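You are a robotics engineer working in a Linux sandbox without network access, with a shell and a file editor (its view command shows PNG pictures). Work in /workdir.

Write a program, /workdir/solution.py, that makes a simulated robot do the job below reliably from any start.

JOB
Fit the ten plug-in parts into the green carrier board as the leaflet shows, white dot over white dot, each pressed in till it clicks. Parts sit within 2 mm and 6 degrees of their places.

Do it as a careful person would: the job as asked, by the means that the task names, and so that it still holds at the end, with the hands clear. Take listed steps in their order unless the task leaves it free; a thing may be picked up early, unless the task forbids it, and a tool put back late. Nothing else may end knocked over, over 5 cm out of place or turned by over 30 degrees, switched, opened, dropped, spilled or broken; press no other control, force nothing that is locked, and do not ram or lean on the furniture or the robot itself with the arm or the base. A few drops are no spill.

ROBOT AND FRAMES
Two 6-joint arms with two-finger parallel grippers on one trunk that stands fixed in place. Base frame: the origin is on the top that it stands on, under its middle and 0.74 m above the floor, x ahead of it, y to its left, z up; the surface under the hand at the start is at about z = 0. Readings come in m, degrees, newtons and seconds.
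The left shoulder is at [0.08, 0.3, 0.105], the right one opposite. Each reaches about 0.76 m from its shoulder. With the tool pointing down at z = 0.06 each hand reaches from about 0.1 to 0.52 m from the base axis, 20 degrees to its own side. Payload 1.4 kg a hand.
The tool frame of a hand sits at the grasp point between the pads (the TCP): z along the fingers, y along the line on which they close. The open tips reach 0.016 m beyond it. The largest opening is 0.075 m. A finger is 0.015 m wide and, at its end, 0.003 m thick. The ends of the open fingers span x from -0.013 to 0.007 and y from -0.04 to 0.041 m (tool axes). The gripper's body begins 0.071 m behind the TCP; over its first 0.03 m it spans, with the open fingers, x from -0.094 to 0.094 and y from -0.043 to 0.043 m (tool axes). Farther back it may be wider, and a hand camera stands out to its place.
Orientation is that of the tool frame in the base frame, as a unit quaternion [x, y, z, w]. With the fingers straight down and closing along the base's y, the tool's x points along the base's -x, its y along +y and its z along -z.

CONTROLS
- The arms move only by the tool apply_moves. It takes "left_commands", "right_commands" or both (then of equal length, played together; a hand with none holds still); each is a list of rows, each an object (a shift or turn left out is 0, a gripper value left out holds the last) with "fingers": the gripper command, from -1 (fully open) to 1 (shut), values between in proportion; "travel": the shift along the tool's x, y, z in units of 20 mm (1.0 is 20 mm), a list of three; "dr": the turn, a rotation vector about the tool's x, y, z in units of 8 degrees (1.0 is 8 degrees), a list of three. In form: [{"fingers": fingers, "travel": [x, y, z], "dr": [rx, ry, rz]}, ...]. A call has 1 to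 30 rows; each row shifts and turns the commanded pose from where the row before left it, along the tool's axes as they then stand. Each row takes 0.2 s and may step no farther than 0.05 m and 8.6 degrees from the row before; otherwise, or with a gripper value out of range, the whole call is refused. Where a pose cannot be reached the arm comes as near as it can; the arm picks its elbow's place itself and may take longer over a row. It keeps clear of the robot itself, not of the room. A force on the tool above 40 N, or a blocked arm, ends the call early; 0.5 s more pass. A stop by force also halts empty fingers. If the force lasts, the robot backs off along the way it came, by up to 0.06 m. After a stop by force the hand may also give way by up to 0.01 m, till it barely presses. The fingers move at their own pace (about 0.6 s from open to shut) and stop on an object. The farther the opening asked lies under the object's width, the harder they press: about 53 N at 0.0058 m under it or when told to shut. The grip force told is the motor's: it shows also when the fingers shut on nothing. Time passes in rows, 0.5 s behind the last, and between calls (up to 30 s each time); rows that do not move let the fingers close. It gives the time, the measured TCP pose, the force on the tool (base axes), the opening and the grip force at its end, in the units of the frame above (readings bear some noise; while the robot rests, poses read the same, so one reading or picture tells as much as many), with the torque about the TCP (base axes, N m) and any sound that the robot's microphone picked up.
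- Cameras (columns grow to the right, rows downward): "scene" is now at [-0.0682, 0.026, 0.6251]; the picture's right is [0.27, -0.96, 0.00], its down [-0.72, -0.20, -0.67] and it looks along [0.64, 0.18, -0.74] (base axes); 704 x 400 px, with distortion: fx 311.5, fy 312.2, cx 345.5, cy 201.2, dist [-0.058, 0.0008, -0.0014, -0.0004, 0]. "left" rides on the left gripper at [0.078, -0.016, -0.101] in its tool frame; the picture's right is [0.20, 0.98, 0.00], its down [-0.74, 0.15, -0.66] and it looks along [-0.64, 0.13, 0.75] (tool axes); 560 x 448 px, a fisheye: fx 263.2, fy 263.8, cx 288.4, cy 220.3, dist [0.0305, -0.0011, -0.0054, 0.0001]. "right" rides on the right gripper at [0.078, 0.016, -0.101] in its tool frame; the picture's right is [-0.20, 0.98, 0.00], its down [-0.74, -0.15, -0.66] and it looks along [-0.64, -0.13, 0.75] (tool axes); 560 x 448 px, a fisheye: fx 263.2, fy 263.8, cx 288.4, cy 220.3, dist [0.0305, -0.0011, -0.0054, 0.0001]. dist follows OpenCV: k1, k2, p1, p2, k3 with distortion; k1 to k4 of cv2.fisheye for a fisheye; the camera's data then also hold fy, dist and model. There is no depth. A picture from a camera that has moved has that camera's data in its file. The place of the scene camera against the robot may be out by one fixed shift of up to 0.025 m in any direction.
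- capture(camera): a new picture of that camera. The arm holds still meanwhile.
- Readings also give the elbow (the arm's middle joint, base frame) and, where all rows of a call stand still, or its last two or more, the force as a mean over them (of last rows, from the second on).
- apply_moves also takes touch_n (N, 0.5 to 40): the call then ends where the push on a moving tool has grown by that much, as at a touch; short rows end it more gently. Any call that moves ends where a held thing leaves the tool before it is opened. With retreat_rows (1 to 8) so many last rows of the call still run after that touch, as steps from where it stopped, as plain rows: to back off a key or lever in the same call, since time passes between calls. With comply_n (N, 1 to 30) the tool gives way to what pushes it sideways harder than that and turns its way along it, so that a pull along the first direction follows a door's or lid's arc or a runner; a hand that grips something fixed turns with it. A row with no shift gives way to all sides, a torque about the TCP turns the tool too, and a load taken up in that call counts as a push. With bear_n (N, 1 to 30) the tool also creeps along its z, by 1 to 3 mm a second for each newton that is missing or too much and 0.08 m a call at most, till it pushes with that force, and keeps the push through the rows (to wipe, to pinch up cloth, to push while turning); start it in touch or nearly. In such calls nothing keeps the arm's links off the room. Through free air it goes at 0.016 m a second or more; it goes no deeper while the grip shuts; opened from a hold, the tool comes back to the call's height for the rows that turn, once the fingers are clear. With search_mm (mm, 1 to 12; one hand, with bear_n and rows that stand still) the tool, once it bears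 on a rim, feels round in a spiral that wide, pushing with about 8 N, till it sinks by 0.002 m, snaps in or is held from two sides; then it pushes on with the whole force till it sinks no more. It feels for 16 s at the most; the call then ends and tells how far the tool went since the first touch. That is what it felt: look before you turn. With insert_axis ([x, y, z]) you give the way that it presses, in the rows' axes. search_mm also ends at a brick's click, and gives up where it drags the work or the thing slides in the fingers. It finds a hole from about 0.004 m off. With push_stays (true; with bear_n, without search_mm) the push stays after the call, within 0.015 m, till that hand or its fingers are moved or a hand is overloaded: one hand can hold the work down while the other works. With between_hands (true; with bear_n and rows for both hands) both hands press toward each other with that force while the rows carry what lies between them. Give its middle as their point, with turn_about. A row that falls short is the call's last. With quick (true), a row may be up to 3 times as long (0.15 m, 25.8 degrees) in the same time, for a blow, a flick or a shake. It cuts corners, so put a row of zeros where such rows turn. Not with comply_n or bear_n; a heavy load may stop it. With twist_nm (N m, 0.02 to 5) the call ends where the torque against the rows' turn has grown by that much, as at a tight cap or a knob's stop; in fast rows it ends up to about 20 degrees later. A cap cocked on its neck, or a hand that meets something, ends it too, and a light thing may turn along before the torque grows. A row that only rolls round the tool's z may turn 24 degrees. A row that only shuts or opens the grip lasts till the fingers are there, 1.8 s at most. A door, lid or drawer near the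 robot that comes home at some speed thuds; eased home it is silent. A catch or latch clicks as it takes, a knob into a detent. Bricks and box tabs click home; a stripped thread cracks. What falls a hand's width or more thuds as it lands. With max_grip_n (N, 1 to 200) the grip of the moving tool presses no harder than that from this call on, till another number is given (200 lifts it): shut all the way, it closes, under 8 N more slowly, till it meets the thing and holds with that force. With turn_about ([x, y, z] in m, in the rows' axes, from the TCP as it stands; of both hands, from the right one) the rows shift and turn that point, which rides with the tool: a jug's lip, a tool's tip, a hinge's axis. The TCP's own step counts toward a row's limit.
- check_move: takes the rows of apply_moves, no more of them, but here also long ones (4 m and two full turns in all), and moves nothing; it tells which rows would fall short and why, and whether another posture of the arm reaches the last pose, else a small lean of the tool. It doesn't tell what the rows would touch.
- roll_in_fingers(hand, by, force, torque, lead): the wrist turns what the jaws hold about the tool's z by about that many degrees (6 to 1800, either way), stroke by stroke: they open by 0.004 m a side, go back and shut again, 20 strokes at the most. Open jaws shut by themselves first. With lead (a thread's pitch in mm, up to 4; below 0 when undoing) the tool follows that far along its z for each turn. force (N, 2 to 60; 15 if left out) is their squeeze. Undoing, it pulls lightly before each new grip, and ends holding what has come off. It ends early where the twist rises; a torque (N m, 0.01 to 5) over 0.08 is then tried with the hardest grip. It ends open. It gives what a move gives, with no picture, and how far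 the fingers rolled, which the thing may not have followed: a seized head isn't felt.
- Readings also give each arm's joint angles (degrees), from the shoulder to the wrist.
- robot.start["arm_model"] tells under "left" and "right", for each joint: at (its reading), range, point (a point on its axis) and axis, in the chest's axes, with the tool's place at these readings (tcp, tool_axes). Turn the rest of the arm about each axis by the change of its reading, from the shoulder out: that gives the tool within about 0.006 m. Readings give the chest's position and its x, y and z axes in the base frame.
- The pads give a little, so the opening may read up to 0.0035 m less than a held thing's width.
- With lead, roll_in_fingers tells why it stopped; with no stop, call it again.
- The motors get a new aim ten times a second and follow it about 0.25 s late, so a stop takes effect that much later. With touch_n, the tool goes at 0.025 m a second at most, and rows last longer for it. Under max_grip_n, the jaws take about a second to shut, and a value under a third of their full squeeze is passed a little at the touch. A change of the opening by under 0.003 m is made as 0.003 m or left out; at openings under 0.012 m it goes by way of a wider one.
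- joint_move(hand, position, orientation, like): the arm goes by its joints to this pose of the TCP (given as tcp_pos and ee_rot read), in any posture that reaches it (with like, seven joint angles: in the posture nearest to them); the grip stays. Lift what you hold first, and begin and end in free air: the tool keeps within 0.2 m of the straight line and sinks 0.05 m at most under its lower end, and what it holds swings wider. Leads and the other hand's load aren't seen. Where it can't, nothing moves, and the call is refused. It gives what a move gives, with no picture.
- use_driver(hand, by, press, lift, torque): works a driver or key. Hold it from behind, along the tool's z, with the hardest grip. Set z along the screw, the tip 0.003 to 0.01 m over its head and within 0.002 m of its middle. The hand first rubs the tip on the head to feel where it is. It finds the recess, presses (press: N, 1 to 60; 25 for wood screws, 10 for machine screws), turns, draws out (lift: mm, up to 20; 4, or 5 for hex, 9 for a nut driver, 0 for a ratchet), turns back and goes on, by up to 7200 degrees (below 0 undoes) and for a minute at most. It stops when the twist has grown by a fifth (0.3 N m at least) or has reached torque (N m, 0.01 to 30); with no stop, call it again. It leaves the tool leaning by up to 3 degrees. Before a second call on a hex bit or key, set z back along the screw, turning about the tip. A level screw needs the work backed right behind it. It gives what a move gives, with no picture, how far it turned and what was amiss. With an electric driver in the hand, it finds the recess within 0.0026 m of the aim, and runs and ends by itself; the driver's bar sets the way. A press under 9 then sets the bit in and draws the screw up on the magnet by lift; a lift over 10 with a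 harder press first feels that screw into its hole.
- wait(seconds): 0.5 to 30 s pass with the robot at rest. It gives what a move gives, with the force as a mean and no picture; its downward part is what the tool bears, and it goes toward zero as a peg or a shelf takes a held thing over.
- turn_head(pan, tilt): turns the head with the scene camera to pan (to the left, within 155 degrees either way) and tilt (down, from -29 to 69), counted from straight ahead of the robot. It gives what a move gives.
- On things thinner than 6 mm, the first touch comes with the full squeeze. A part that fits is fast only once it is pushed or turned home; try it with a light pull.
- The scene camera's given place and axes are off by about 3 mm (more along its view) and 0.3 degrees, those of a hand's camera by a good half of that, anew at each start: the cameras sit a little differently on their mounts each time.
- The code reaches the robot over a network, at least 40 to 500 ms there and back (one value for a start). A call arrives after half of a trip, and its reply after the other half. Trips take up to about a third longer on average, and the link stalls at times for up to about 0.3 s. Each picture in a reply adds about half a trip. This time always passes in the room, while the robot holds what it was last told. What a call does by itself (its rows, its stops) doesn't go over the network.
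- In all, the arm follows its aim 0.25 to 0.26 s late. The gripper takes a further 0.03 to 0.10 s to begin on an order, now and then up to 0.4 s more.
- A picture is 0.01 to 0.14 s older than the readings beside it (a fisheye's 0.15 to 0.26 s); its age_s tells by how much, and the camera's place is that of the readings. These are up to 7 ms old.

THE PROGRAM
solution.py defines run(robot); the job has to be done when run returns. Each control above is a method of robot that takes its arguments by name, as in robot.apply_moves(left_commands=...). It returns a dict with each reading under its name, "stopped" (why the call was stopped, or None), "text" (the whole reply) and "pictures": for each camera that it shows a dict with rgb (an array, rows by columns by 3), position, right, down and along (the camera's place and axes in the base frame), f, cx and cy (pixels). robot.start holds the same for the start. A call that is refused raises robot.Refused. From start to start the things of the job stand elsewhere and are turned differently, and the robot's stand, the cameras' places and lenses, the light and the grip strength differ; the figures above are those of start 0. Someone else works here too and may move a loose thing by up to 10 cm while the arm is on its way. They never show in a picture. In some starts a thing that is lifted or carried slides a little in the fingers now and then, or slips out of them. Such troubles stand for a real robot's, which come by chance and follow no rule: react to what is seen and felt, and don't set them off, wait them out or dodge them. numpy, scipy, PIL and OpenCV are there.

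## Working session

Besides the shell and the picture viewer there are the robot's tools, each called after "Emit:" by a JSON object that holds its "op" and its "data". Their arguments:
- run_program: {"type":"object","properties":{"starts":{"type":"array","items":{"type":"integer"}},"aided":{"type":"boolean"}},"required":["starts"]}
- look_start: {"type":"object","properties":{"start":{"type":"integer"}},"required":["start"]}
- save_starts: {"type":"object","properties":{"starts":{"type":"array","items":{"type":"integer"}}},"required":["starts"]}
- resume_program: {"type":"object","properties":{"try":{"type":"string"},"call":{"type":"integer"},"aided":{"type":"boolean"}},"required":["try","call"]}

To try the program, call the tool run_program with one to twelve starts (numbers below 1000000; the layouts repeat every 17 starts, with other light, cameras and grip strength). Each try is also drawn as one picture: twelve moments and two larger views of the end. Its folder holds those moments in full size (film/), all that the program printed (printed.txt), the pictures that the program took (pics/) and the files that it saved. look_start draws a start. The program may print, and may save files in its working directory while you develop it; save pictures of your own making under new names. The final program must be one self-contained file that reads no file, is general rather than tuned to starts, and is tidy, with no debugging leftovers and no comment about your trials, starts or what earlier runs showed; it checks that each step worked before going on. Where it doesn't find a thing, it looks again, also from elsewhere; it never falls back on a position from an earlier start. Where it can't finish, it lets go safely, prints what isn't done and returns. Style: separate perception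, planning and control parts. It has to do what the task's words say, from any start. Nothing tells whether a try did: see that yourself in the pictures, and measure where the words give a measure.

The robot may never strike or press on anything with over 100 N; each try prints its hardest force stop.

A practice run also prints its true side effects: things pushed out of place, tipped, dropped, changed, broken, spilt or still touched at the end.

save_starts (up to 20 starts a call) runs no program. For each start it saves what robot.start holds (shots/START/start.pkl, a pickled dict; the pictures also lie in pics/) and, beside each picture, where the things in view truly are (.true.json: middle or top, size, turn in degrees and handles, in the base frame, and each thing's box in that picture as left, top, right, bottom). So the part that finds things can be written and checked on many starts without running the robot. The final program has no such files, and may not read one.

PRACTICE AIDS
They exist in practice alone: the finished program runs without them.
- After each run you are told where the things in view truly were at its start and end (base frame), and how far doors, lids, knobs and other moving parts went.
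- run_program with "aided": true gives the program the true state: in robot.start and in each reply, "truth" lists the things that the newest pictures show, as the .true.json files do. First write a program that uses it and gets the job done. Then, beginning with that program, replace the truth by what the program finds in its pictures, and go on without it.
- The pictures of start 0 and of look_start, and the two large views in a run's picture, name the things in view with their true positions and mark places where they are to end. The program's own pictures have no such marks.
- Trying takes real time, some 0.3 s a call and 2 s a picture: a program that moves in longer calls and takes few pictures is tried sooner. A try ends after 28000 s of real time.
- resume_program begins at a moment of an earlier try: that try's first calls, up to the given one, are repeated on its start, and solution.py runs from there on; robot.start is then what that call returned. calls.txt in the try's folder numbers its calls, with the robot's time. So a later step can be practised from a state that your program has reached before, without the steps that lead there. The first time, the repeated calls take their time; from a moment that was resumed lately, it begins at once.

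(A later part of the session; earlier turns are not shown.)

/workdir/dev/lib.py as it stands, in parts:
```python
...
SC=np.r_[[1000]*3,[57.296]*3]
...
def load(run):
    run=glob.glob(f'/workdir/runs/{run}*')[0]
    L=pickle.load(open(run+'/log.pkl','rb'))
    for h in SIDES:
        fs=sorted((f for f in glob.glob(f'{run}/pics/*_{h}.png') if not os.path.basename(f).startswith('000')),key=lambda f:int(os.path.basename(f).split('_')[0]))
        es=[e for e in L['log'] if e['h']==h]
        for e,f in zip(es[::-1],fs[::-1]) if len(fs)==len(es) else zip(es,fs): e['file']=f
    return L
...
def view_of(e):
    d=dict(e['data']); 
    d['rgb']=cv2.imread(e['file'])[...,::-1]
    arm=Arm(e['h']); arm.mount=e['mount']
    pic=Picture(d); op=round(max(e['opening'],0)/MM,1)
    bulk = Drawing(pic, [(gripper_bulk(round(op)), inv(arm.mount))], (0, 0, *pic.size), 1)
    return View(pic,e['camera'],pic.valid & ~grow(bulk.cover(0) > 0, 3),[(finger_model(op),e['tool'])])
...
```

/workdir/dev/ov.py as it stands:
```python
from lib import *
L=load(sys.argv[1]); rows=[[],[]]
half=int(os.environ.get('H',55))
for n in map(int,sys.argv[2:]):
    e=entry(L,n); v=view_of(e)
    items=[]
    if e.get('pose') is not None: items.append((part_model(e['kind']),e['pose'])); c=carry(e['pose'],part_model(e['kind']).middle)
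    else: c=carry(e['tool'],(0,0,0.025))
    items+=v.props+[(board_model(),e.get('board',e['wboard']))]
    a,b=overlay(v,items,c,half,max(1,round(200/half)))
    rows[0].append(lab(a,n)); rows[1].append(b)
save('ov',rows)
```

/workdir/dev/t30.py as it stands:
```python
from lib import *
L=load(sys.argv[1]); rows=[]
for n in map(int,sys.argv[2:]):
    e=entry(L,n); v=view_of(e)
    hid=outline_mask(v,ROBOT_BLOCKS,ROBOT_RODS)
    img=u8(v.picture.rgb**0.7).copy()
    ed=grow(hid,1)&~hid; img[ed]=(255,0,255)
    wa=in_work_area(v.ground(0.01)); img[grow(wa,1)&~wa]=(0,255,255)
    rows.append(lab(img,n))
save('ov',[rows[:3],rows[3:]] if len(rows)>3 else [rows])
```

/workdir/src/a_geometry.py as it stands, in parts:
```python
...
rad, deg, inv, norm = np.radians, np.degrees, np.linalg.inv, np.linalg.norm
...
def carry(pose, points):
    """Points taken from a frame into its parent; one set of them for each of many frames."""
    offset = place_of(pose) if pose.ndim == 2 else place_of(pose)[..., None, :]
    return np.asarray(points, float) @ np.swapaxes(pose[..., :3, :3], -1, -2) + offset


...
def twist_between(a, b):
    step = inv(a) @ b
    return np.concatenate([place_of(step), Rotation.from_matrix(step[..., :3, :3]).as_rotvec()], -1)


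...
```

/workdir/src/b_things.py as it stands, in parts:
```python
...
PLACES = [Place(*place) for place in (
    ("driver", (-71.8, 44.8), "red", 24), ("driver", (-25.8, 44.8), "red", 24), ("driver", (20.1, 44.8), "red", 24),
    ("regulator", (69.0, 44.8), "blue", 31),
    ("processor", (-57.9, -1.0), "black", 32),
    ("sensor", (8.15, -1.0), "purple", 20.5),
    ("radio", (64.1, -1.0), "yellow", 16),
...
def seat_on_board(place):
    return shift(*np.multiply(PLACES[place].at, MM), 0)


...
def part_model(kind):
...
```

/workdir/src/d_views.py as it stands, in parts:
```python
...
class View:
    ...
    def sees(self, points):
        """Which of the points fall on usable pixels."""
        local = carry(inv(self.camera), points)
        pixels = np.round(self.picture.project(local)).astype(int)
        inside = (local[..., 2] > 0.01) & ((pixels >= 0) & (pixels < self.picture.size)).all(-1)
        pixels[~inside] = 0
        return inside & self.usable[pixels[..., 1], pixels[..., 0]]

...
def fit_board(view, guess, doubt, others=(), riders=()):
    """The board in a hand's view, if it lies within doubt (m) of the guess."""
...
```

```bash
cd /workdir && sed -n 28,262p runs/021_start6/printed.txt | cut -c1-200
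```

```text
[34 120s]    mount 0.84 [ 75.7 -15.7 -98. ]
[36 126s] calibrate 0.93 [-0.6 -0.1  0.   0.1 -0.2 -0.1]
[36 126s]    mount 0.75 [ 75.2 -15.7 -97. ]
[36 126s] calibrated left [-0.69  0.33  0.39  2.75  0.99  1.64] [ 75.5 -15.8 -97.9]
[40 139s]    seen exactly driver 0.88 [374.6 169.2  -2.1] y-125.1 whole [('dri', 0.878, -125), ('dri', 0.691, 55)] | vs truth [-10.   5.  -3.] yaw 1 tilt 0/0
[40 139s]    plan left 6 w 15.10 pitch 0 cant 0 final
[44 151s]    seen exactly driver 0.81 [374.5 168.4  -1.8] y-124.7 whole [('dri', 0.812, -125), ('dri', 0.682, 55)] | vs truth [-10.   4.  -3.] yaw 1 tilt 0/0
[44 151s]    plan left 6 w 15.10 pitch 0 cant 0 final
[51 159s]    width 22.70
[51 159s]    trouble: the fingers haven't closed on the part as planned
[54 162s] SETBACK the fingers haven't closed on the part as planned
[54 162s] ===== 0 driver [ 194.7 -150.7   10.3]
[54 162s]    plan right 1 w 15.10 pitch 0 cant 0 [120. -80.   0.] y-60.0 up [0. 0. 1.]
[60 183s]    seen exactly driver 0.84 [ 191.7 -149.7    1.4] y-28.6 whole [('dri', 0.843, -29), ('dri', 0.716, 151)] | vs truth [-6.  0.  1.] yaw 1 tilt 0/0
[60 183s]    plan right 1 w 15.10 pitch 0 cant 0 [120. -80.   0.] y-60.0 up [0. 0. 1.]
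[66 191s]    grasped w 13.90 off [ 2.4  0.4  1.6 -0.   0.4 -0.1]
[68 193s]    in hand p 0.86 [-0.4  0.1 -0.2] | vs truth [-6. -0.  1.] yaw 1 tilt 0/0
[70 197s]    in hand p 0.89 [ 0.  -0.1 -0. ] | vs truth [-6.  0.  2.] yaw 1 tilt 0/0
[75 204s] ===== 0 driver [ 125.6 -169.3   10.3]
[75 204s]    plan left 1 w 15.10 pitch 0 cant 0 final
[81 227s]    seen exactly driver 0.88 [ 122.5 -169.7    2.4] y-112.3 whole [('dri', 0.879, -112), ('dri', 0.754, 68), ('dri', 0.689, 68), ('dri', 0.528, -25)] | vs truth [-7. -1.  2.] yaw 1 tilt 0/0
[81 227s]    plan left 1 w 15.10 pitch 0 cant -13 final
[86 234s]    grasped w 14.60 off [ 0.   -0.    0.   -0.23  0.   -0.  ]
[88 235s]    in hand p 0.62 [-0.8  1.3 -0.6] | vs truth [-5. -0.  3.] yaw 1 tilt 12/6
[91 242s]    call left 0 {'sync': 1} [352.1  64.   67.5] F [-8.0, 4.8, -2.5] w 14.10 
[92 242s]    socket b 0.93 [-1.8 -1.9 -1.3] p 0.67 [ 0.2 -0.4  0.2] OFF [1.9, 0.9, 19.1, 0.0, -0.1, -0.4]
[96 248s]    LANDED aimed [0. 0.] by readings [ 0.1 -0.8  6.1 -0.7  0.3 -0. ] F [-3.6, 2.0, 4.4] 3 [0.1, 0.5, -1] [-0.1, 0.1, -1]
[97 250s]    call left 5 {'bear_n': 12} [350.5  65.1  53.8] F [-2.4, 2.4, 10.0] w 14.10 
[98 250s]    socket b 0.93 [-0.8 -1.4 -3.1] p 0.74 [-0.1 -0.6  0.1] OFF [0.3, -1.4, 6.9, -0.9, 0.2, -0.0]
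[99 252s]    call left 0 {'sync': 1} [350.1  66.   55.2] F [-7.2, 5.2, -2.2] w 14.10 
[99 252s]    miss [-0.9 -0.7  0. ]
[101 254s]    call left 0 {'sync': 1} [352.3  64.8  65.2] F [-1.3, 1.0, -1.0] w 14.10 
[102 254s]    socket b 0.92 [-0.5 -1.7 -1.1] p 0.75 [ 0.1 -0.1  0.1] OFF [0.2, 2.2, 14.2, -0.3, 0.2, -0.0]
[106 260s]    LANDED aimed [0. 0.] by readings [ 0.3  1.5  1.3 -0.8  0.5  0.3] F [-2.0, 1.9, 2.0] 3 [0.3, -0.9, 0] [0.4, 0.0, 1]
[107 262s]    call left 5 {'bear_n': 12} [352.3  64.4  48.5] F [4.0, -2.2, 10.4] w 14.10 
[108 262s]    socket b 0.92 [-0.5 -1.4 -2.5] p 0.73 [ 0. -0.  0.] OFF [0.6, 1.7, -0.9, -0.6, 0.5, 0.3]
[109 266s]    call left 12 {'bear_n': 30} [349.8  65.9  42.8] F [2.0, 0.6, 26.8] w 13.90 heard: snap
[110 267s]    call left 0 {'sync': 1} [351.7  65.8  48.3] F [7.5, -4.5, 5.9] w 13.90 
[111 267s]    socket b 0.92 [-0.5 -1.5 -1.3] p 0.79 [-0.3 -0.1 -0.2] OFF [0.0, 2.1, -2.2, 0.4, -0.7, 0.2]
[114 270s] ===== 1 driver [120.  -80.   10.3]
[114 270s]    plan left 1 w 15.10 pitch 0 cant 0 final
[117 277s]    seen exactly driver 0.86 [120.2 -79.2   1.5] y-60.2 whole [('dri', 0.861, -60), ('dri', 0.733, 120)] | vs truth [-8. -0.  1.] yaw 1 tilt 0/0
[117 277s]    plan left 1 w 15.10 pitch 0 cant 0 final
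[121 282s]    grasped w 14.10 off [-0.1  0.6  0.6 -0.  -0.1  0.1]
[123 284s]    in hand p 0.89 [-0.4  0.  -0.2] | vs truth [-8.  0.  2.] yaw 0 tilt 0/1
[126 292s]    call left 0 {'sync': 1} [350.9  19.   62.7] F [-0.9, -0.1, -0.8] w 14.10 
[127 292s]    socket b 0.93 [-0.8 -1.  -0.8] p 0.86 [0.2 0.  0.1] OFF [0.8, -0.9, 17.3, 0.0, 0.2, 0.0]
[129 296s]    LANDED aimed [0. 0.] by readings [ 0.7 -0.8  4.4 -0.5  0.4 -0.3] F [-7.1, 6.3, 2.1] 1 [0.2, -0.2, 0] [0.2, -0.2, 0]
[130 298s]    call left 5 {'bear_n': 12} [351.7  19.   48.9] F [4.4, -3.8, 12.8] w 14.10 
[131 298s]    socket b 0.93 [-0.8 -0.7 -2.6] p 0.84 [-0. -0. -0.] OFF [0.9, -0.5, 5.4, -0.3, 0.2, -0.3]
[132 300s]    call left 0 {'sync': 1} [351.3  20.2  50.5] F [-9.4, 7.8, -3.3] w 14.10 
[132 300s]    miss [-0.5 -0.5  0. ]
[134 302s]    call left 0 {'sync': 1} [352.9  18.1  63.8] F [1.4, -1.8, 0.5] w 14.10 
[135 302s]    socket b 0.94 [-0.5 -1.1 -0.6] p 0.84 [ 0.  0. -0.] OFF [1.4, 1.7, 17.4, 0.0, 0.1, -0.0]
[144 313s]    LANDED aimed [0.2 0.2] by readings [ 0.8 -0.5  3.6 -0.9  0.8 -0.1] F [1.4, 0.1, 2.7] 8 [-0.6, -0.0, 1] [0.3, 0.2, 1]
[145 315s]    call left 5 {'bear_n': 12} [352.   18.6  48.8] F [4.3, -3.0, 10.5] w 14.10 
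[146 315s]    socket b 0.93 [-0.2 -1.  -2.2] p 0.84 [-0.1 -0.1 -0. ] OFF [0.5, 0.4, 4.2, -0.6, 0.4, 0.0]
[147 319s]    call left 12 {'bear_n': 30} [351.   19.4  40.1] F [1.5, -0.5, 25.9] w 14.10 heard: snap
[148 320s]    call left 0 {'sync': 1} [351.9  19.7  45.1] F [0.9, 0.0, 1.5] w 14.10 
[149 320s]    socket b 0.93 [-0.4 -1.6 -0.9] p 0.81 [-0.   0.1 -0. ] OFF [0.1, 1.3, -0.7, 0.2, -0.8, 0.4]
[152 324s] ===== 2 driver [374.5 168.4   8.5]
[152 324s]    plan left 1 w 15.10 pitch 0 cant 0 final
[155 329s]    seen exactly driver 0.84 [374.1 169.9  -0.4] y-124.4 whole [('dri', 0.839, -124), ('dri', 0.705, 55), ('dri', 0.704, 56), ('dri', 0.509, -34)] | vs truth [-11.   6.  -1.] yaw 2 tilt 0/0
[155 329s]    plan left 1 w 15.10 pitch 0 cant 0 final
[159 334s]    grasped w 14.10 off [ 0.  -0.1 -0.2 -0.1  0.1  0.2]
[161 336s]    in hand p 0.82 [0.1 0.  0.1] | vs truth [-12.   6.   0.] yaw 2 tilt 0/0
[165 350s]    call left 0 {'sync': 1} [353.3 -25.   58.9] F [-1.1, 2.9, -1.7] w 14.10 
[166 350s]    socket b 0.92 [-0.2 -1.1 -0.3] p 0.87 [ 0.1 -0.1  0.1] OFF [-1.9, 0.6, 13.6, -0.3, 0.9, 0.2]
[173 359s]    LANDED aimed [0. 0.] by readings [-0.7 -0.5  4.5 -0.6  0.4  0.1] F [-8.2, 9.0, 0.2] 6 [0.2, -0.4, 2] [0.3, 0.3, 2]
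[174 361s]    call left 5 {'bear_n': 12} [352.9 -26.8  49.4] F [7.0, -5.6, 11.8] w 14.10 
[175 361s]    socket b 0.92 [ 0.3 -0.7 -1.7] p 0.84 [-0.  -0.1 -0. ] OFF [-0.2, -0.2, 5.5, -0.3, 0.3, 0.1]
[176 365s]    call left 12 {'bear_n': 30} [352.4 -27.1  40.7] F [2.7, -1.8, 23.7] w 14.10 heard: snap
[177 366s]    call left 0 {'sync': 1} [352.1 -26.4  45.2] F [-6.0, 5.0, -2.8] w 14.10 
[178 366s]    socket b 0.92 [-0.  -1.8 -0.6] p 0.80 [-0.5  0.1 -0.3] OFF [0.5, 0.8, 0.5, 0.3, -1.8, 0.2]
[183 377s]    seen exactly regulator 0.52 [112.6 210.3   4.5] y68.1  [('reg', 0.524, 68), ('reg', 0.415, 56)] | vs truth [-12.   1.   4.] yaw 1 tilt 0/0
[187 388s] scene [('radi', [472.0, -106.0]), ('sens', [260.0, 210.0]), ('rela', [232.0, -279.0]), ('buzz', [216.0, -219.0]), ('proc', [167.0, -16.0]), ('fuse', [141.0, 123.0]), ('buzz?', [116.0, -423.
[190 398s]    seen radio 0.70 [ 470.6 -100.7   -0. ] y105.0 whole  | vs truth [-6.  3. -0.] yaw -3 tilt 0/0
[196 414s] scene [('sens', [260.0, 210.0]), ('radi', [471.0, -101.0]), ('fuse', [141.0, 123.0]), ('proc', [167.0, -16.0]), ('buzz', [216.0, -219.0]), ('rela', [232.0, -279.0])]
[198 417s] scene [('radi', [471.0, -101.0]), ('rela', [232.0, -279.0]), ('buzz', [216.0, -219.0]), ('proc', [167.0, -16.0]), ('sens', [260.0, 210.0]), ('fuse', [141.0, 123.0])]
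[203 431s]    blob unexplained [ 472.3 -104.8   10. ]
[214 468s]    seen relay 0.50 [ 228.6 -264.5    9. ] y15.0 whole  | vs truth [-4.  3.  0.] yaw -2 tilt 90/90
[219 486s]    seen processor 0.48 [ 125.9 -503.4    0. ] y-90.0   | vs truth [ -45. -488.   -1.] yaw 75 tilt 0/0
[224 505s]    seen buzzer 0.67 [ 20.2 -52.1   8.8] y165.0   | vs truth [-199.  176.   -0.] yaw -5 tilt 90/0
[229 521s]    seen sensor 0.19 [251.1 215.5  -0. ] y180.0 whole  | vs truth [-13.   5.  -0.] yaw 9 tilt 0/0
[237 544s]    seen processor 0.60 [ 351.4 -658.8    0. ] y0.0   | vs truth [ 180. -644.   -1.] yaw 165 tilt 0/0
[237 544s]    seen sensor 0.34 [ 375.7 -678.7   -0. ] y180.0   | vs truth [ 112. -889.   -0.] yaw 9 tilt 0/0
[241 559s]    seen fuse 0.31 [401.8 671.5   5. ] y-30.0   | vs truth [254. 539.   0.] yaw -102 tilt 90/90
[244 570s]    seen relay 0.76 [ 125.9 -232.9    9. ] y-135.0   | vs truth [-119.   56.    0.] yaw -152 tilt 90/90
[244 570s]    seen relay 0.89 [ 463.3 -113.     0. ] y105.0   | vs truth [227. 167.   4.] yaw 88 tilt 0/90
[249 586s]    seen processor 0.84 [ 57.9 645.7   0. ] y-165.0   | vs truth [-113.  661.   -1.] yaw -0 tilt 0/0
[252 596s]    seen processor 0.39 [160.6 161.2   0. ] y-75.0   | vs truth [-10. 176.  -1.] yaw 90 tilt 0/0
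[258 619s]    seen sensor 0.53 [220.4 654.2  -0. ] y90.0   | vs truth [-44. 444.  -0.] yaw -81 tilt 0/0
[258 619s]    seen sensor 0.88 [117.6 216.6  -0. ] y-105.0   | vs truth [-146.    7.   -0.] yaw 84 tilt 0/0
[260 625s] ===== 4 processor [167.  -15.5   6.2]
[260 625s]    plan left 6 w 26.00 pitch 0 cant 0 final
[264 636s]    seen exactly processor 0.82 [163.  -13.8   1.2] y-164.7 whole [('pro', 0.819, -165)] | vs truth [-8.  1.  0.] yaw 0 tilt 0/0
[264 636s]    plan left 6 w 26.00 pitch 0 cant 0 final
[268 641s]    grasped w 25.00 off [-0.   0.3 -0.5 -0.   0.1 -0.1]
[270 643s]    in hand p 0.63 [0.1 0.1 0.1] | vs truth [-8.  2.  0.] yaw 0 tilt 0/0
[273 650s]    call left 0 {'sync': 1} [305.9  49.2  58. ] F [-2.3, 0.9, -1.2] w 25.00 
[274 650s]    socket b 0.79 [-3.4 -0.4  0.3] p 0.71 [0.1 0.1 0.1] OFF [4.5, -0.5, 19.0, 0.7, -0.9, -0.2]
[282 660s]    LANDED aimed [0. 0.] by readings [ 1.1 -0.4 -0.7 -1.   1.  -0.1] F [-2.6, 1.8, 3.5] 7 [-0.6, 0.1, -3] [-0.2, 0.1, -2]
[283 662s]    call left 5 {'bear_n': 12} [306.6  51.7  36.7] F [2.3, -3.1, 9.9] w 25.00 
[284 662s]    socket b 0.71 [-3.2 -0.7 -1.4] p 0.63 [-1.  -0.1 -0.6] OFF [2.4, 0.0, -0.2, -0.6, 0.8, 0.0]
[285 666s]    call left 12 {'bear_n': 30} [305.1  53.1  32.4] F [0.3, -2.3, 27.5] w 25.00 heard: snap
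[286 667s]    call left 0 {'sync': 1} [306.   52.   37.3] F [1.4, -1.6, 2.3] w 25.00 
[287 667s]    socket b 0.71 [-3.5 -0.8 -0.1] p 0.61 [-0.2 -0.  -0.1] OFF [2.6, -0.0, -0.9, 0.5, 0.6, 0.0]
[290 671s] ===== 5 sensor [259.9 210.    8.9]
[290 671s]    plan left 1 w 9.50 pitch 0 cant 0 final
[293 676s]    seen exactly sensor 0.77 [252.3 214.7   0. ] y172.9 whole [('sen', 0.766, 173)] | vs truth [-12.   5.  -0.] yaw 2 tilt 0/0
[293 676s]    plan left 1 w 9.50 pitch 0 cant 0 final
[298 682s]    width 20.80
[298 682s]    trouble: the fingers haven't closed on the part as planned
[301 686s] SETBACK the fingers haven't closed on the part as planned
[301 686s] ===== 5 sensor [252.3 214.7   8.9]
[301 686s]    plan left 1 w 9.50 pitch 0 cant 0 final
[304 688s]    seen exactly sensor 0.76 [253.  214.4   0.3] y173.5 whole [('sen', 0.76, 174)] | vs truth [-12.   4.   0.] yaw 2 tilt 0/0
[304 688s]    plan left 1 w 9.50 pitch 0 cant 0 final
[308 692s]    grasped w 9.00 off [ 0.3 -1.   0.4 -0.1 -0.  -0.1]
[310 694s]    in hand p 0.90 [-0.3  0.3 -0.2] | vs truth [-12.   3.   0.] yaw 0 tilt 0/2
[314 706s]    call left 0 {'sync': 1} [308.8 -14.5  64.8] F [-5.7, 6.0, -2.6] w 9.00 
[315 706s]    socket b 0.91 [-0.6 -1.3 -0.6] p 0.94 [ 0.2 -0.1  0.1] OFF [-0.1, 2.4, 20.0, 0.2, -0.1, 0.3]
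[325 718s]    LANDED aimed [0. 0.] by readings [ 0.3 -0.5  1.3 -0.7  0.8 -0.1] F [-2.9, 3.1, 2.2] 8 [0.9, 0.9, -1] [0.5, -0.1, -2]
[326 720s]    call left 5 {'bear_n': 12} [306.1 -15.9  45.1] F [2.0, -1.1, 10.1] w 9.00 
[327 720s]    socket b 0.90 [ 0.2 -1.8 -2.1] p 0.89 [ 0.3 -0.1  0.2] OFF [0.1, -0.4, 1.5, -0.7, 0.7, 0.0]
[328 724s]    call left 12 {'bear_n': 30} [305.2 -14.9  39.8] F [2.4, 0.3, 26.1] w 9.00 heard: snap
[329 725s]    call left 0 {'sync': 1} [306.3 -15.2  45.2] F [0.1, -2.2, 0.8] w 9.00 
[330 725s]    socket b 0.90 [ 0.2 -1.8 -0.8] p 0.88 [-0.  0. -0.] OFF [0.2, -0.1, 0.4, -0.4, -0.9, 0.3]
[333 729s] ===== 6 radio [ 470.6 -100.7    9.9]
[333 729s]    plan right 7 w 20.00 pitch 0 cant 0 final
[339 751s]    seen exactly radio 0.77 [470.2 -97.9   2.2] y108.1 whole [('rad', 0.774, 108)] | vs truth [-7.  6.  2.] yaw 0 tilt 0/0
[339 751s]    plan right 7 w 20.00 pitch 0 cant 0 final
[344 757s]    grasped w 18.90 off [-0.   0.6  0.8 -0.1  0.  -0. ]
[346 758s]    in hand p 0.63 [0.2 0.1 0.2] | vs truth [-6.  6.  2.] yaw 0 tilt 1/0
[350 771s]    call right 0 {'sync': 1} [307.8 -70.9  58.3] F [-3.6, -4.0, -1.0] w 18.90 
[351 771s]    socket b 0.83 [ 1.4  1.2 -0.3] p 0.66 [0.1 0.1 0. ] OFF [-1.6, -1.0, 19.3, -0.4, 0.2, 0.5]
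[354 776s]    LANDED aimed [0. 0.] by readings [ 0.3 -0.6  3.4 -1.  -1.1  0.2] F [-2.4, -2.3, 3.5] 2 [1.1, 0.5, -2] [0.3, -0.3, -2]
[355 778s]    call right 5 {'bear_n': 12} [309.  -72.1  41.3] F [2.0, 3.8, 12.5] w 18.90 
[356 778s]    socket b 0.79 [ 1.1  1.4 -1.7] p 0.67 [-0.1  0.1 -0.1] OFF [0.4, -0.3, 3.5, -0.9, -0.8, 0.2]
[357 782s]    call right 12 {'bear_n': 30} [307.7 -73.7  36.9] F [0.8, 2.8, 28.1] w 18.90 heard: snap
[358 783s]    call right 0 {'sync': 1} [308.7 -72.9  41.3] F [-0.4, -0.6, 0.0] w 18.90 
[359 783s]    socket b 0.78 [ 1.6  1.4 -0.7] p 0.67 [-0.  -0.1 -0. ] OFF [0.3, -0.1, 2.5, 0.1, -0.0, 0.2]
[362 787s] ===== 9 buzzer [ 216.3 -218.7    8.5]
[362 787s]    plan right 12 w 17.50 pitch 0 cant 0 final
[366 796s]    seen exactly buzzer 0.97 [ 215.5 -218.1   -0.2] y50.4 whole [('buz', 0.967, 50), ('buz', 0.847, 52), ('buz', 0.84, -129), ('buz', 0.679, 137), ('buz', 0.679, -42)] | vs truth [-6.  2. -1
[366 796s]    seen relay 0.74 [  42.  -448.4    9. ] y-60.0   | vs truth [-205. -175.    0.] yaw -77 tilt 90/90
[366 796s]    plan right 12 w 17.50 pitch 0 cant 0 final
[370 801s]    grasped w 16.30 off [-0.1 -0.6 -0.7 -0.2 -0.1 -0.1]
[372 803s]    in hand p 0.90 [ 0.3 -0.2  0.2] | vs truth [-6.  2.  0.] yaw 10 tilt 0/0
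[376 814s]    call right 0 {'sync': 1} [264.8 -65.4  64.6] F [-2.6, -3.0, -0.4] w 16.30 
[377 814s]    socket b 0.82 [ 1.6  1.4 -0.8] p 0.86 [-0. -0.  0.] OFF [0.5, -1.4, 20.7, -0.1, -0.2, 0.5]
[383 822s]    LANDED aimed [0. 0.] by readings [-0.1  0.1  1.3  1.7 -0.2 -0. ] F [-1.8, -1.2, 3.7] 5 [-0.4, 0.3, -2] [0.2, 0.3, -1]
[384 824s]    call right 5 {'bear_n': 12} [265.3 -65.9  44.4] F [0.8, 2.5, 12.6] w 16.30 
[385 824s]    socket b 0.80 [ 1.1  1.6 -1.8] p 0.82 [ 0.1 -0.2  0. ] OFF [-0.2, 0.1, 1.6, 1.8, -0.0, -0.0]
[386 828s]    call right 12 {'bear_n': 30} [263.6 -67.6  39.4] F [-2.2, 2.4, 30.4] w 16.30 heard: snap
[387 829s]    call right 0 {'sync': 1} [264.3 -66.7  44.3] F [-0.8, -1.5, 0.5] w 16.30 
[388 829s]    socket b 0.79 [ 1.8  1.  -1.1] p 0.81 [-0.1 -0.1 -0.1] OFF [-0.2, -0.2, 0.7, 0.8, 0.6, 0.2]
[391 833s] ===== 7 relay [ 231.8 -276.6    9. ]
[391 833s]    plan right 18 w 24.00 pitch -36 cant 0 [ 320. -240.    0.] y60.0 up [0. 0. 1.]
[395 844s]    seen exactly relay 0.73 [ 226.5 -265.2   11.6] y18.0 whole [('rel', 0.728, -162), ('rel', 0.613, 165)] | vs truth [-6.  3.  3.] yaw 1 tilt 90/90
[395 844s]    plan right 18 w 24.00 pitch -36 cant 0 [ 320. -240.    0.] y60.0 up [0. 0. 1.]
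[399 851s]    grasped w 23.00 off [-1.6  0.7  0.2  0.2  2.7 -0.3]
[401 852s]    in hand p 0.92 [0.7 0.1 0.4] | vs truth [-5.  3.  2.] yaw 1 tilt 90/90
[404 864s]    in hand p 0.90 [0.  0.1 0. ] | vs truth [-5.  4. -1.] yaw 2 tilt 6/7
[409 870s] ===== 7 relay [ 320.  -240.    12.5]
[409 870s]    plan right 0 w 24.00 pitch 0 cant 0 final
[412 877s]    seen exactly relay 0.89 [ 322.1 -239.8   -2.7] y58.4 whole [('rel', 0.888, 58), ('rel', 0.887, 58), ('rel', 0.498, 168)] | vs truth [-4.  1. -3.] yaw 0 tilt 0/0
[412 877s]    plan right 0 w 24.00 pitch 0 cant 0 final
[416 882s]    grasped w 23.00 off [-1.1 -0.5 -1.6  0.  -0.2 -0.2]
[418 884s]    in hand p 0.89 [ 0.1 -0.3  0.1] | vs truth [-4.  2. -3.] yaw 0 tilt 0/0
[421 892s]    call right 0 {'sync': 1} [261.5  52.6  64.2] F [1.7, 2.6, 1.0] w 23.00 
[422 892s]    socket b 0.82 [0.4 0.1 1. ] p 0.87 [-0.  -0.3 -0.1] OFF [2.2, 0.4, 17.2, -0.2, 0.0, -0.0]
[425 897s]    LANDED aimed [0. 0.] by readings [-0.5 -0.3  2.   0.5  0.8 -0.1] F [-3.4, -4.1, 1.4] 2 [-0.6, -0.1, 0] [0.4, -0.2, 0]
[426 899s]    call right 5 {'bear_n': 12} [262.6  51.2  44.9] F [3.4, 4.4, 10.5] w 23.00 
[427 899s]    socket b 0.81 [-0.4 -0.8 -0.1] p 0.87 [0.  0.1 0. ] OFF [-0.4, -1.1, -1.1, 0.6, 0.6, -0.1]
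[428 903s]    call right 12 {'bear_n': 30} [261.9  49.4  39.9] F [3.1, 1.3, 26.7] w 23.20 heard: snap
[429 904s]    call right 0 {'sync': 1} [262.8  49.5  44.7] F [-3.1, -2.8, -0.8] w 23.20 
[430 904s]    socket b 0.81 [ 0.7 -0.5  0.6] p 0.89 [-0.   0.1 -0. ] OFF [-0.2, -1.2, -2.1, -0.2, -1.2, -0.2]
[433 907s] ===== 8 fuse [140.5 122.5   5. ]
[433 907s]    plan left 12 w 22.00 pitch 0 cant 0 [131.8 117.5   5. ] y120.0 up [0. 1. 0.]
[439 930s]    seen exactly fuse 0.92 [124.6 127.5   0.8] y72.9 whole [('fus', 0.921, 73), ('fus', 0.868, -108), ('fus', 0.826, 163), ('fus', 0.806, -16), ('fus', 0.801, -21)] | vs truth [-9.  1. -4.] 
[439 930s]    plan left 12 w 22.00 pitch 0 cant 13 [275.  231.3   5. ] y150.0 up [0. 1. 0.]
[443 936s]    grasped w 21.80 off [ 0.    0.    0.01  0.22 -0.    0.  ]
[445 938s]    in hand p 0.69 [-0.2  0.8 -0.2] | vs truth [-7.  3. -4.] yaw 1 tilt 90/90
[447 943s]    in hand p 0.65 [-0.1  0.  -0. ] | vs truth [-12.   6.  -6.] yaw 1 tilt 90/90
[452 949s] ===== 8 fuse [280. 240.   5.]
[452 949s]    plan left 18 w 22.00 pitch -36 cant 0 [280. 240.   0.] y30.0 up [0. 0. 1.]
[455 954s]    seen exactly fuse 0.60 [274.7 226.6   6. ] y148.9 whole [('fus', 0.601, -31), ('fus', 0.546, 56), ('fus', 0.526, -117), ('fus', 0.526, 150), ('fus', 0.46, 170)] | vs truth [-14.   2.   1
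[455 954s]    plan left 18 w 22.00 pitch -36 cant 0 [279.9 235.2   0. ] y30.0 up [0. 0. 1.]
[459 961s]    grasped w 21.00 off [-0.1 -0.2 -0.6 -0.   3.1  0.1]
[461 963s]    in hand p 0.87 [0.4 0.1 0.2] | vs truth [-14.   2.   1.] yaw 1 tilt 90/90
[464 972s]    in hand p 0.84 [-0.1 -0.1 -0. ] | vs truth [-12.   2.  -1.] yaw 0 tilt 6/7
[469 978s] ===== 8 fuse [279.9 235.2  10.1]
[469 978s]    plan left 0 w 22.00 pitch 0 cant 0 final
[472 984s]    seen exactly fuse 0.79 [279.5 236.5  -5.1] y30.4 whole [('fus', 0.793, 30)] | vs truth [-11.   3.  -5.] yaw 1 tilt 0/0
[472 984s]    plan left 0 w 22.00 pitch 0 cant 0 final
[478 992s]    grasped w 20.80 off [ 1.2 -0.8  1.4  0.2  0.2 -0.1]
[480 993s]    in hand p 0.62 [-1.   0.7 -0.7] | vs truth [-10.   2.  -6.] yaw -0 tilt 0/3
[484 1006s]    call left 0 {'sync': 1} [264.6  -7.2  66.7] F [-2.4, 2.8, -0.8] w 20.80 
[485 1006s]    socket b 0.86 [-0.2 -1.2 -1. ] p 0.62 [-2.1  0.5  1.8] OFF [1.5, -4.3, 19.2, -0.5, -0.2, 0.3]
[489 1013s]    LANDED aimed [0. 0.] by readings [ 2.   1.1 -0.7  1.  -1.3 -0.1] F [-4.1, 5.8, 0.2] 3 [-0.5, -1.1, -1] [0.4, 0.1, -2]
[490 1015s]    call left 5 {'bear_n': 12} [260.4  -7.9  45.5] F [1.8, -1.8, 11.3] w 20.80 
[491 1015s]    socket b 0.82 [ 0.3 -1.6 -2.8] p 0.69 [-1.9  0.7  1.9] OFF [2.6, -1.7, -2.3, 0.9, -1.3, 0.1]
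[492 1019s]    call left 12 {'bear_n': 30} [259.1  -6.4  41.8] F [3.2, -0.4, 28.6] w 20.80 
[493 1019s]    socket b 0.82 [-0.8 -3.  -6.3] p 0.71 [-2.3  0.8  3.5] OFF [3.0, -3.9, -6.2, 1.1, 0.2, 0.3]
[494 1021s]    call left 0 {'sync': 1} [260.4  -7.4  46.6] F [0.6, -1.0, 2.3] w 20.80 
[494 1021s]    miss [ 0.8 -0.8  0. ]
[496 1023s]    call left 0 {'sync': 1} [264.2  -8.9  63.1] F [-2.3, 1.8, -1.4] w 20.80 
[497 1023s]    socket b 0.86 [-0.3 -1.7 -1.2] p 0.49 [0.8 0.1 0.5] OFF [0.1, -2.8, 17.1, -0.2, -0.0, 0.1]
[506 1034s]    LANDED aimed [0. 0.] by readings [ 1.4  1.1  0.4  1.  -1.3  0.1] F [-4.7, 5.3, 2.3] 8 [-0.8, 1.2, -3] [-0.1, -0.1, -2]
[507 1036s]    call left 5 {'bear_n': 12} [260.3  -9.   45.6] F [3.5, -3.7, 13.6] w 20.80 
[508 1036s]    socket b 0.81 [ 0.3 -1.6 -2.7] p 0.60 [-0.3  0.1 -0.2] OFF [1.4, 1.1, 1.3, 1.0, -1.3, 0.2]
[509 1040s]    call left 12 {'bear_n': 30} [258.9  -7.7  41.7] F [2.2, 1.8, 28.2] w 20.80 
[510 1040s]    socket b 0.82 [-0.7 -3.2 -6.5] p 0.59 [0.1 0.1 0. ] OFF [1.1, 1.3, 1.1, 1.4, 0.2, 0.6]
[511 1042s]    call left 0 {'sync': 1} [260.3  -8.4  46.7] F [2.0, -2.4, 1.9] w 20.80 
[511 1042s]    miss [ 0.2 -0.   0. ]
[513 1045s]    call left 0 {'sync': 1} [264.8 -10.3  61.8] F [-2.0, 1.3, -2.6] w 20.80 
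[514 1045s]    socket b 0.87 [-0.7 -0.5 -0.8] p 0.64 [ 6.6 -0.   0.9] OFF [-1.4, 3.9, 15.0, -0.2, -0.3, 0.2]
[518 1051s]    LANDED aimed [-0.4  0.2] by readings [ 1.4  1.6 -0.8  1.1 -1.3 -0.1] F [-4.6, 3.5, 1.2] 3 [-0.7, -0.2, -1] [-0.2, 0.0, -1]
[519 1053s]    call left 5 {'bear_n': 12} [267.   -8.7  44.5] F [3.4, -3.0, 10.2] w 20.80 
[520 1053s]    socket b 0.83 [ 0.2 -1.3 -2.5] p 0.74 [-1.2 -1.   4.5] OFF [0.6, 0.4, -5.2, 1.1, -1.2, -0.1]
[521 1057s]    call left 12 {'bear_n': 30} [265.7  -7.5  36.9] F [1.6, 1.1, 26.8] w 20.80 
[522 1057s]    socket b 0.81 [-0.2 -2.3 -5.3] p 0.67 [-0.9 -0.3 -0.5] OFF [0.1, 0.2, -9.4, 2.0, 0.6, -0.1]
[523 1059s]    call left 0 {'sync': 1} [266.1  -7.6  41. ] F [-1.3, 0.9, 0.8] w 20.80 
[523 1059s]    miss [-1.4  5.7  0. ]
[525 1061s]    call left 0 {'sync': 1} [273.8  -6.7  58.4] F [1.3, -1.9, 1.3] w 20.80 
[526 1061s]    socket b 0.86 [-0. -1. -1.] p 0.74 [-1.9 -0.1 -1. ] OFF [-0.2, -3.3, 20.0, -0.1, -0.2, 0.3]
[533 1071s]    LANDED aimed [-0.4  0.2] by readings [-0.3 -0.5  7.5  0.7 -0.4  0.2] F [-5.9, 7.5, 3.4] 6 [-0.4, -1.0, -1] [0.1, -0.3, -1]
[534 1073s]    call left 5 {'bear_n': 12} [271.   -7.7  45.3] F [3.1, -0.8, 12.8] w 20.80 
[535 1073s]    socket b 0.83 [ 0.2 -1.7 -2.7] p 0.68 [1.2 0.4 0.6] OFF [-0.5, 0.3, 8.1, 0.8, -0.4, 0.2]
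[536 1077s]    call left 12 {'bear_n': 30} [269.4  -6.3  41.6] F [2.6, -0.2, 28.5] w 20.80 
[537 1077s]    socket b 0.83 [-0.9 -3.4 -6.6] p 0.64 [0.9 0.3 0.5] OFF [-0.4, 1.2, 7.7, 0.9, 1.3, 0.5]
[538 1079s]    call left 0 {'sync': 1} [270.9  -7.4  46.7] F [4.6, -4.5, 4.0] w 20.80 
[538 1079s]    miss [-1.  -3.8  0. ]
[540 1082s]    call left 0 {'sync': 1} [270.4  -8.8  62.8] F [-3.5, 5.3, -2.2] w 20.80 
```

```bash
cd /workdir/dev && H=45 python ov.py 021 472 480 485 491 497 514 && cp ../tmp/ov.png ../tmp/ov_a.png && python t30.py 021 183 455 472
```

```text
(no output)
```

View /workdir/tmp/ov_a.png

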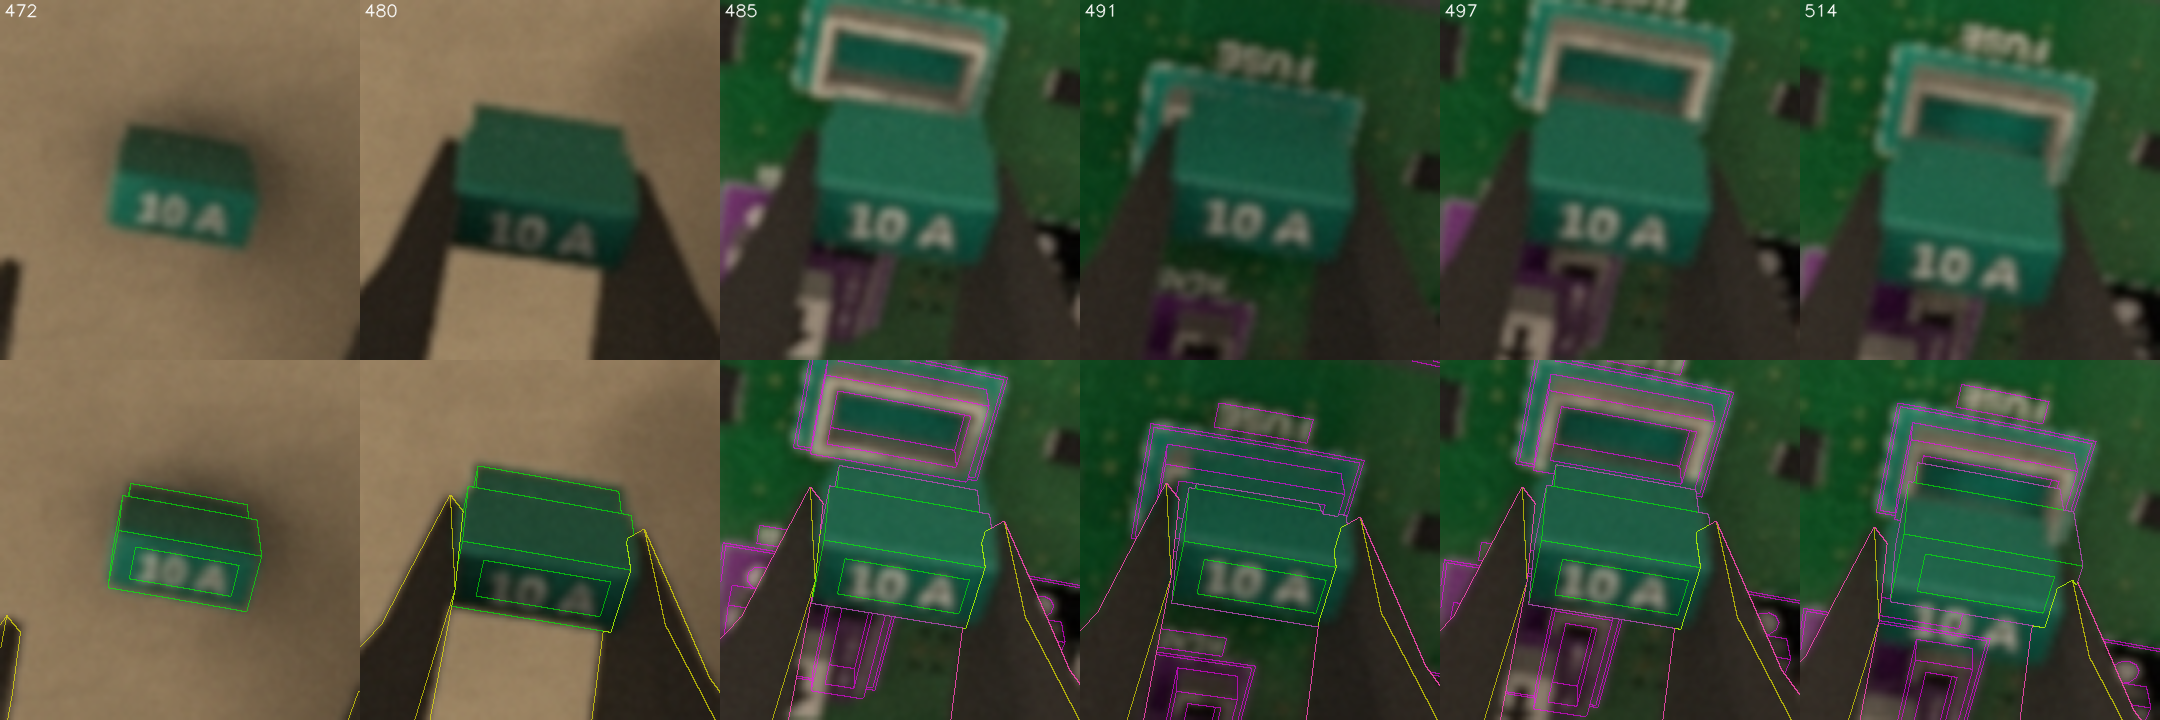

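View /workdir/tmp/ov.png

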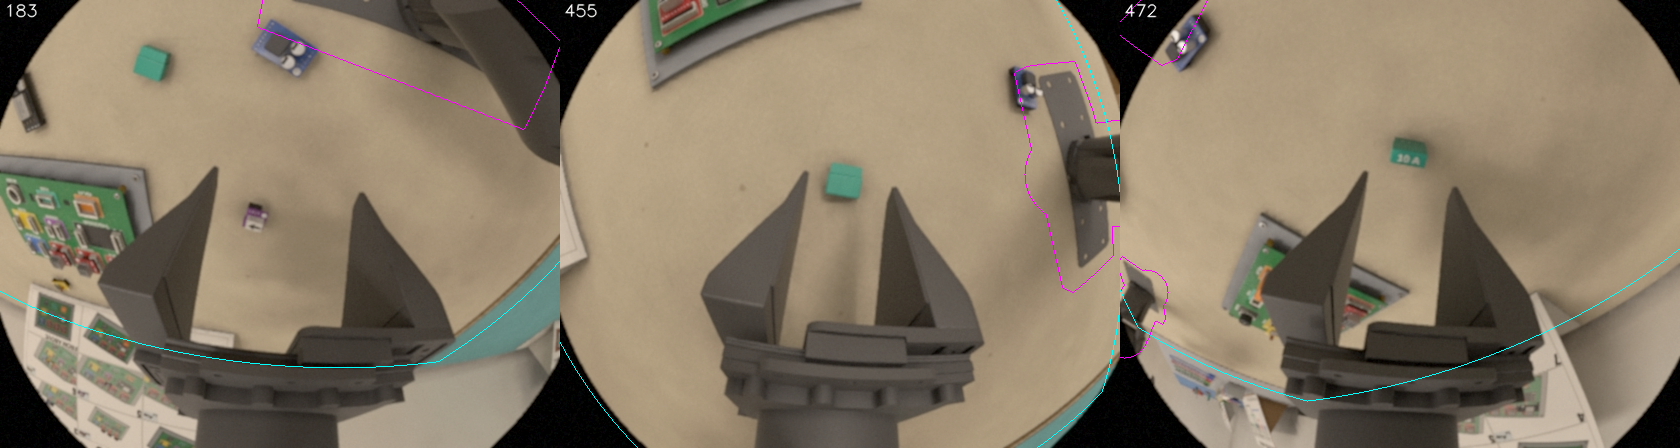

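```bash
cd /workdir/dev && cat > k1.py <<'EOF'
from lib import *
run=sys.argv[1]; L=load(run); out=[]
mv={m['n']:m for m in L['moves']}
seen=[]
for e in L['log']:
    if e['h']=='plan' or 'file' not in e: continue
    if e['tag']=='socket':
        if e['n']>700 : continue
        out.append(dict(n=e['n'],h=e['h'],q=e['joints'],cam=inv(e['board'])@e['camera'],tag='socket',a=0.8,mount=e['mount'])); continue
    if 700<e['n']<2500: continue
    v=view_of(e)
    if e['tag']=='look':
        out.append(dict(n=e['n'],h=e['h'],q=e['joints'],part=inv(e['camera'])@e['pose'],kind=e['kind'],truth=e['truth'],tag='look',a=e['score'],mount=e['mount'],est=e['pose']))
    vis=v.sees(carry(e['wboard'],[(x,y,0) for x in (-.09,0,.09) for y in (-.06,0,.06)])).sum()
    if vis<4: continue
    riders=[(part_model(PLACES[p].kind),seat_on_board(p)) for p in e['seated']]
    f=fit_board(v,e['wboard'],0.03 if e['n']<40 else 0.015,riders=riders)
    if f.pose is None: print(e['n'],'none',vis); continue
    out.append(dict(n=e['n'],h=e['h'],q=e['joints'],cam=inv(f.pose)@e['camera'],tag=e['tag'],a=f.agreement,info=f.information,mount=e['mount']))
    print(e['n'],e['h'],e['tag'],vis,round(f.agreement,2),(twist_between(e['wboard'],f.pose)*SC).round(1),flush=True)
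pickle.dump(out,open(f'kin_{run}.pkl','wb'))
EOF
time python k1.py 021
```

```text
9 right view 9 0.89 [-11.2 -12.2   1.    0.   -0.4  -2.8]
11 right view 9 0.93 [ 0.6  0.  -2.9  0.6  0.2  0. ]
13 right view 9 0.92 [ 1.   2.4 -0.   0.1  0.2 -0.1]
15 right view 8 0.88 [ 1.3  0.4 -1.5  0.9 -0.1 -0.3]
18 right view 8 0.86 [ 1.4 -0.9 -0.3  0.8  0.4  0.1]
20 right view 8 0.91 [-0.4  1.5  0.3  0.1  0.3  0.1]
25 left view 9 0.92 [18.2 -2.7  9.7  1.3 -2.6 -2. ]
27 left view 9 0.93 [-1.4  1.2 -0.4  0.2 -0.8  0.3]
29 left view 7 0.88 [-0.2  2.   3.1  0.4  0.4  0.2]
32 left view 9 0.79 [-0.2  1.5  0.2  0.1 -0.2 -0.3]
34 left view 9 0.92 [-1.8 -0.3  1.4  0.6 -0.1 -0.4]
36 left view 9 0.93 [-0.6 -0.1  0.   0.1 -0.2 -0.1]
81 left look 4 0.77 [ 14.2 -17.4  10.    0.6  -2.5  -2.4]
88 none 4
114 left view 6 0.93 [-0.5 -2.2 -0.3 -0.1  0.2 -0. ]
152 left view 7 0.93 [-0.6 -1.2 -0.5 -0.2 -0.1  0. ]
155 left look 7 0.77 [-5.6 -1.3  0.4 -0.5  0.2 -0. ]
161 left held 7 0.76 [-5.5 -2.3  1.5 -0.7  0.2 -0.1]
181 left view 8 0.91 [-0.2 -0.7 -0.6 -0.2 -0.2 -0. ]
183 left look 5 0.8 [-5.1 -7.1  1.2 -1.1  0.5  0.2]
190 right view 6 0.91 [-0.4  0.2 -0.2  0.2 -0.2 -0.1]
201 right view 9 0.91 [ 0.1 -1.2 -0.8 -0.1 -0.1  0. ]
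203 right view 5 0.82 [ 1.2  3.4  3.2  0.8 -0.6 -0.2]
208 left view 8 0.89 [ 0.1 -2.3 -1.  -0.2  0.3 -0. ]
210 none 5
214 right view 4 0.8 [ 3.7 -2.3  2.5 -1.4  0.5  0.5]
216 right view 4 0.77 [ 6.8  4.1  5.7  0.2 -0.1 -0.2]
219 right view 6 0.89 [ 0.9 -1.1 -1.3 -0.5 -0.3  0.1]
252 left view 4 0.68 [-40.7 -38.4  25.4  -4.3  -3.9  -5.2]
290 left view 5 0.8 [-3.8 -0.6  0.8 -0.8  0.5  0.1]
333 left view 9 0.9 [-0.1 -1.  -0.4 -0.1 -0.2 -0.1]
339 right look 4 0.74 [-1.9  2.3  2.1 -0.6  0.3 -0.3]
346 right held 4 0.72 [-1.9  1.9  2.7 -1.1  0.1 -0.4]
362 right view 6 0.85 [ 1.6  0.3 -0.   0.2  0.  -0.3]
391 right view 7 0.82 [ 1.7  0.9 -0.6  0.4 -0.2 -0.4]
433 right view 7 0.86 [ 0.3 -0.9  1.1 -0.4  0.1  0. ]
464 none 9
469 none 9
2518 right gallery 6 0.91 [-0.7  0.2 -0.4 -0.   0.2 -0. ]
2520 right gallery 8 0.91 [-0.6 -0.1  0.4 -0.   0.1  0. ]
2522 right gallery 7 0.79 [-0.1  0.9  1.2 -0.2  0.5 -0.1]
2524 right gallery 9 0.76 [-1.6 -0.8  0.8 -0.4  0.2  0. ]
2526 right gallery 8 0.67 [ 0.3  0.6  0.9  0.3  0.3 -0.1]
2529 right gallery 4 0.86 [-1.1 -0.2  0.4  0.2 -0.1 -0.1]
2531 right gallery 6 0.85 [ 0.2  1.2  0.8  0.2  0.2 -0.2]
2534 right gallery 7 0.68 [-0.6  0.6  1.   0.7  0.6  0. ]
2536 right gallery 8 0.82 [-1.1 -0.   1.   0.2  0.5  0.1]
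2538 right gallery 8 0.84 [ 0.6  1.5 -0.2  0.8  0.2 -0.1]
2540 right gallery 9 0.8 [ 2.1  1.3 -0.3  1.1 -0.5 -0.2]
2542 none 9
2545 right gallery 9 0.77 [ 0.4  1.2 -0.3 -0.1  0.3 -0.2]
2547 right gallery 7 0.9 [-0.4 -0.3 -0.4 -0.3 -0.  -0.1]
2549 right gallery 5 0.86 [ 0.4  0.5 -0.1  0.4 -0.1 -0.3]
2551 right gallery 7 0.75 [ 1.1  0.   1.9  0.6 -1.  -0.1]
2553 right gallery 7 0.8 [-0.4 -0.2  0.3  0.7 -0.2 -0. ]
2555 right gallery 4 0.87 [ 1.1 -1.  -1.1 -0.3 -0.2  0.3]
2557 right gallery 8 0.86 [-0.7 -0.7 -0.9 -0.4  0.2  0.1]
2559 right gallery 6 0.83 [ 0.7 -0.2 -0.4  0.2 -0.5 -0.1]
2561 right gallery 9 0.87 [ 0.3 -0.9  0.2 -0.3 -0.1  0.1]
2563 right gallery 9 0.84 [-0.3  0.1 -0.7 -0.1 -0.1 -0.1]
2565 right gallery 6 0.89 [-1.1 -0.6 -1.   0.1  0.2 -0.1]
2567 right gallery 8 0.86 [-0.1  0.6  0.9  0.4  0.2 -0.1]
2570 right gallery 7 0.88 [ 0.2 -0.1  1.9 -0.4  0.   0.3]
2572 right gallery 7 0.88 [-0.5  0.   0.4 -0.3  0.1  0.3]
2574 right gallery 5 0.75 [ 1.6  1.1 -0.1  1.1 -0.1 -0.1]
2579 left gallery 5 0.84 [-0.5 -0.5 -0.7  0.7  0.1 -0. ]
2582 none 8
2584 left gallery 9 0.88 [-0.7  0.2  0.1 -0.3  0.3  0. ]
2589 left gallery 7 0.69 [-1.1 -0.3  1.8  0.7  0.9  0.1]
2592 left gallery 7 0.85 [ 0.8 -0.   0.1  0.3 -0.5 -0.2]
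2594 left gallery 6 0.91 [ 0.2  0.  -0.7  0.  -0.2 -0.2]
2598 left gallery 8 0.83 [ 0.1  0.3 -0.3  1.  -0.1 -0. ]
2600 left gallery 7 0.86 [-0.9  1.4 -0.8  0.1 -0.2  0.2]
2602 left gallery 6 0.87 [-0.3  1.  -1.2 -0.2 -0.1  0.3]
2604 left gallery 9 0.87 [-0.8  0.4 -0.7 -0.1 -0.3  0.2]
2606 left gallery 8 0.88 [ 0.5 -1.3 -1.8 -0.  -0.2 -0.2]
real	1m28.477s
user	1m26.295s
sys	0m1.002s
```

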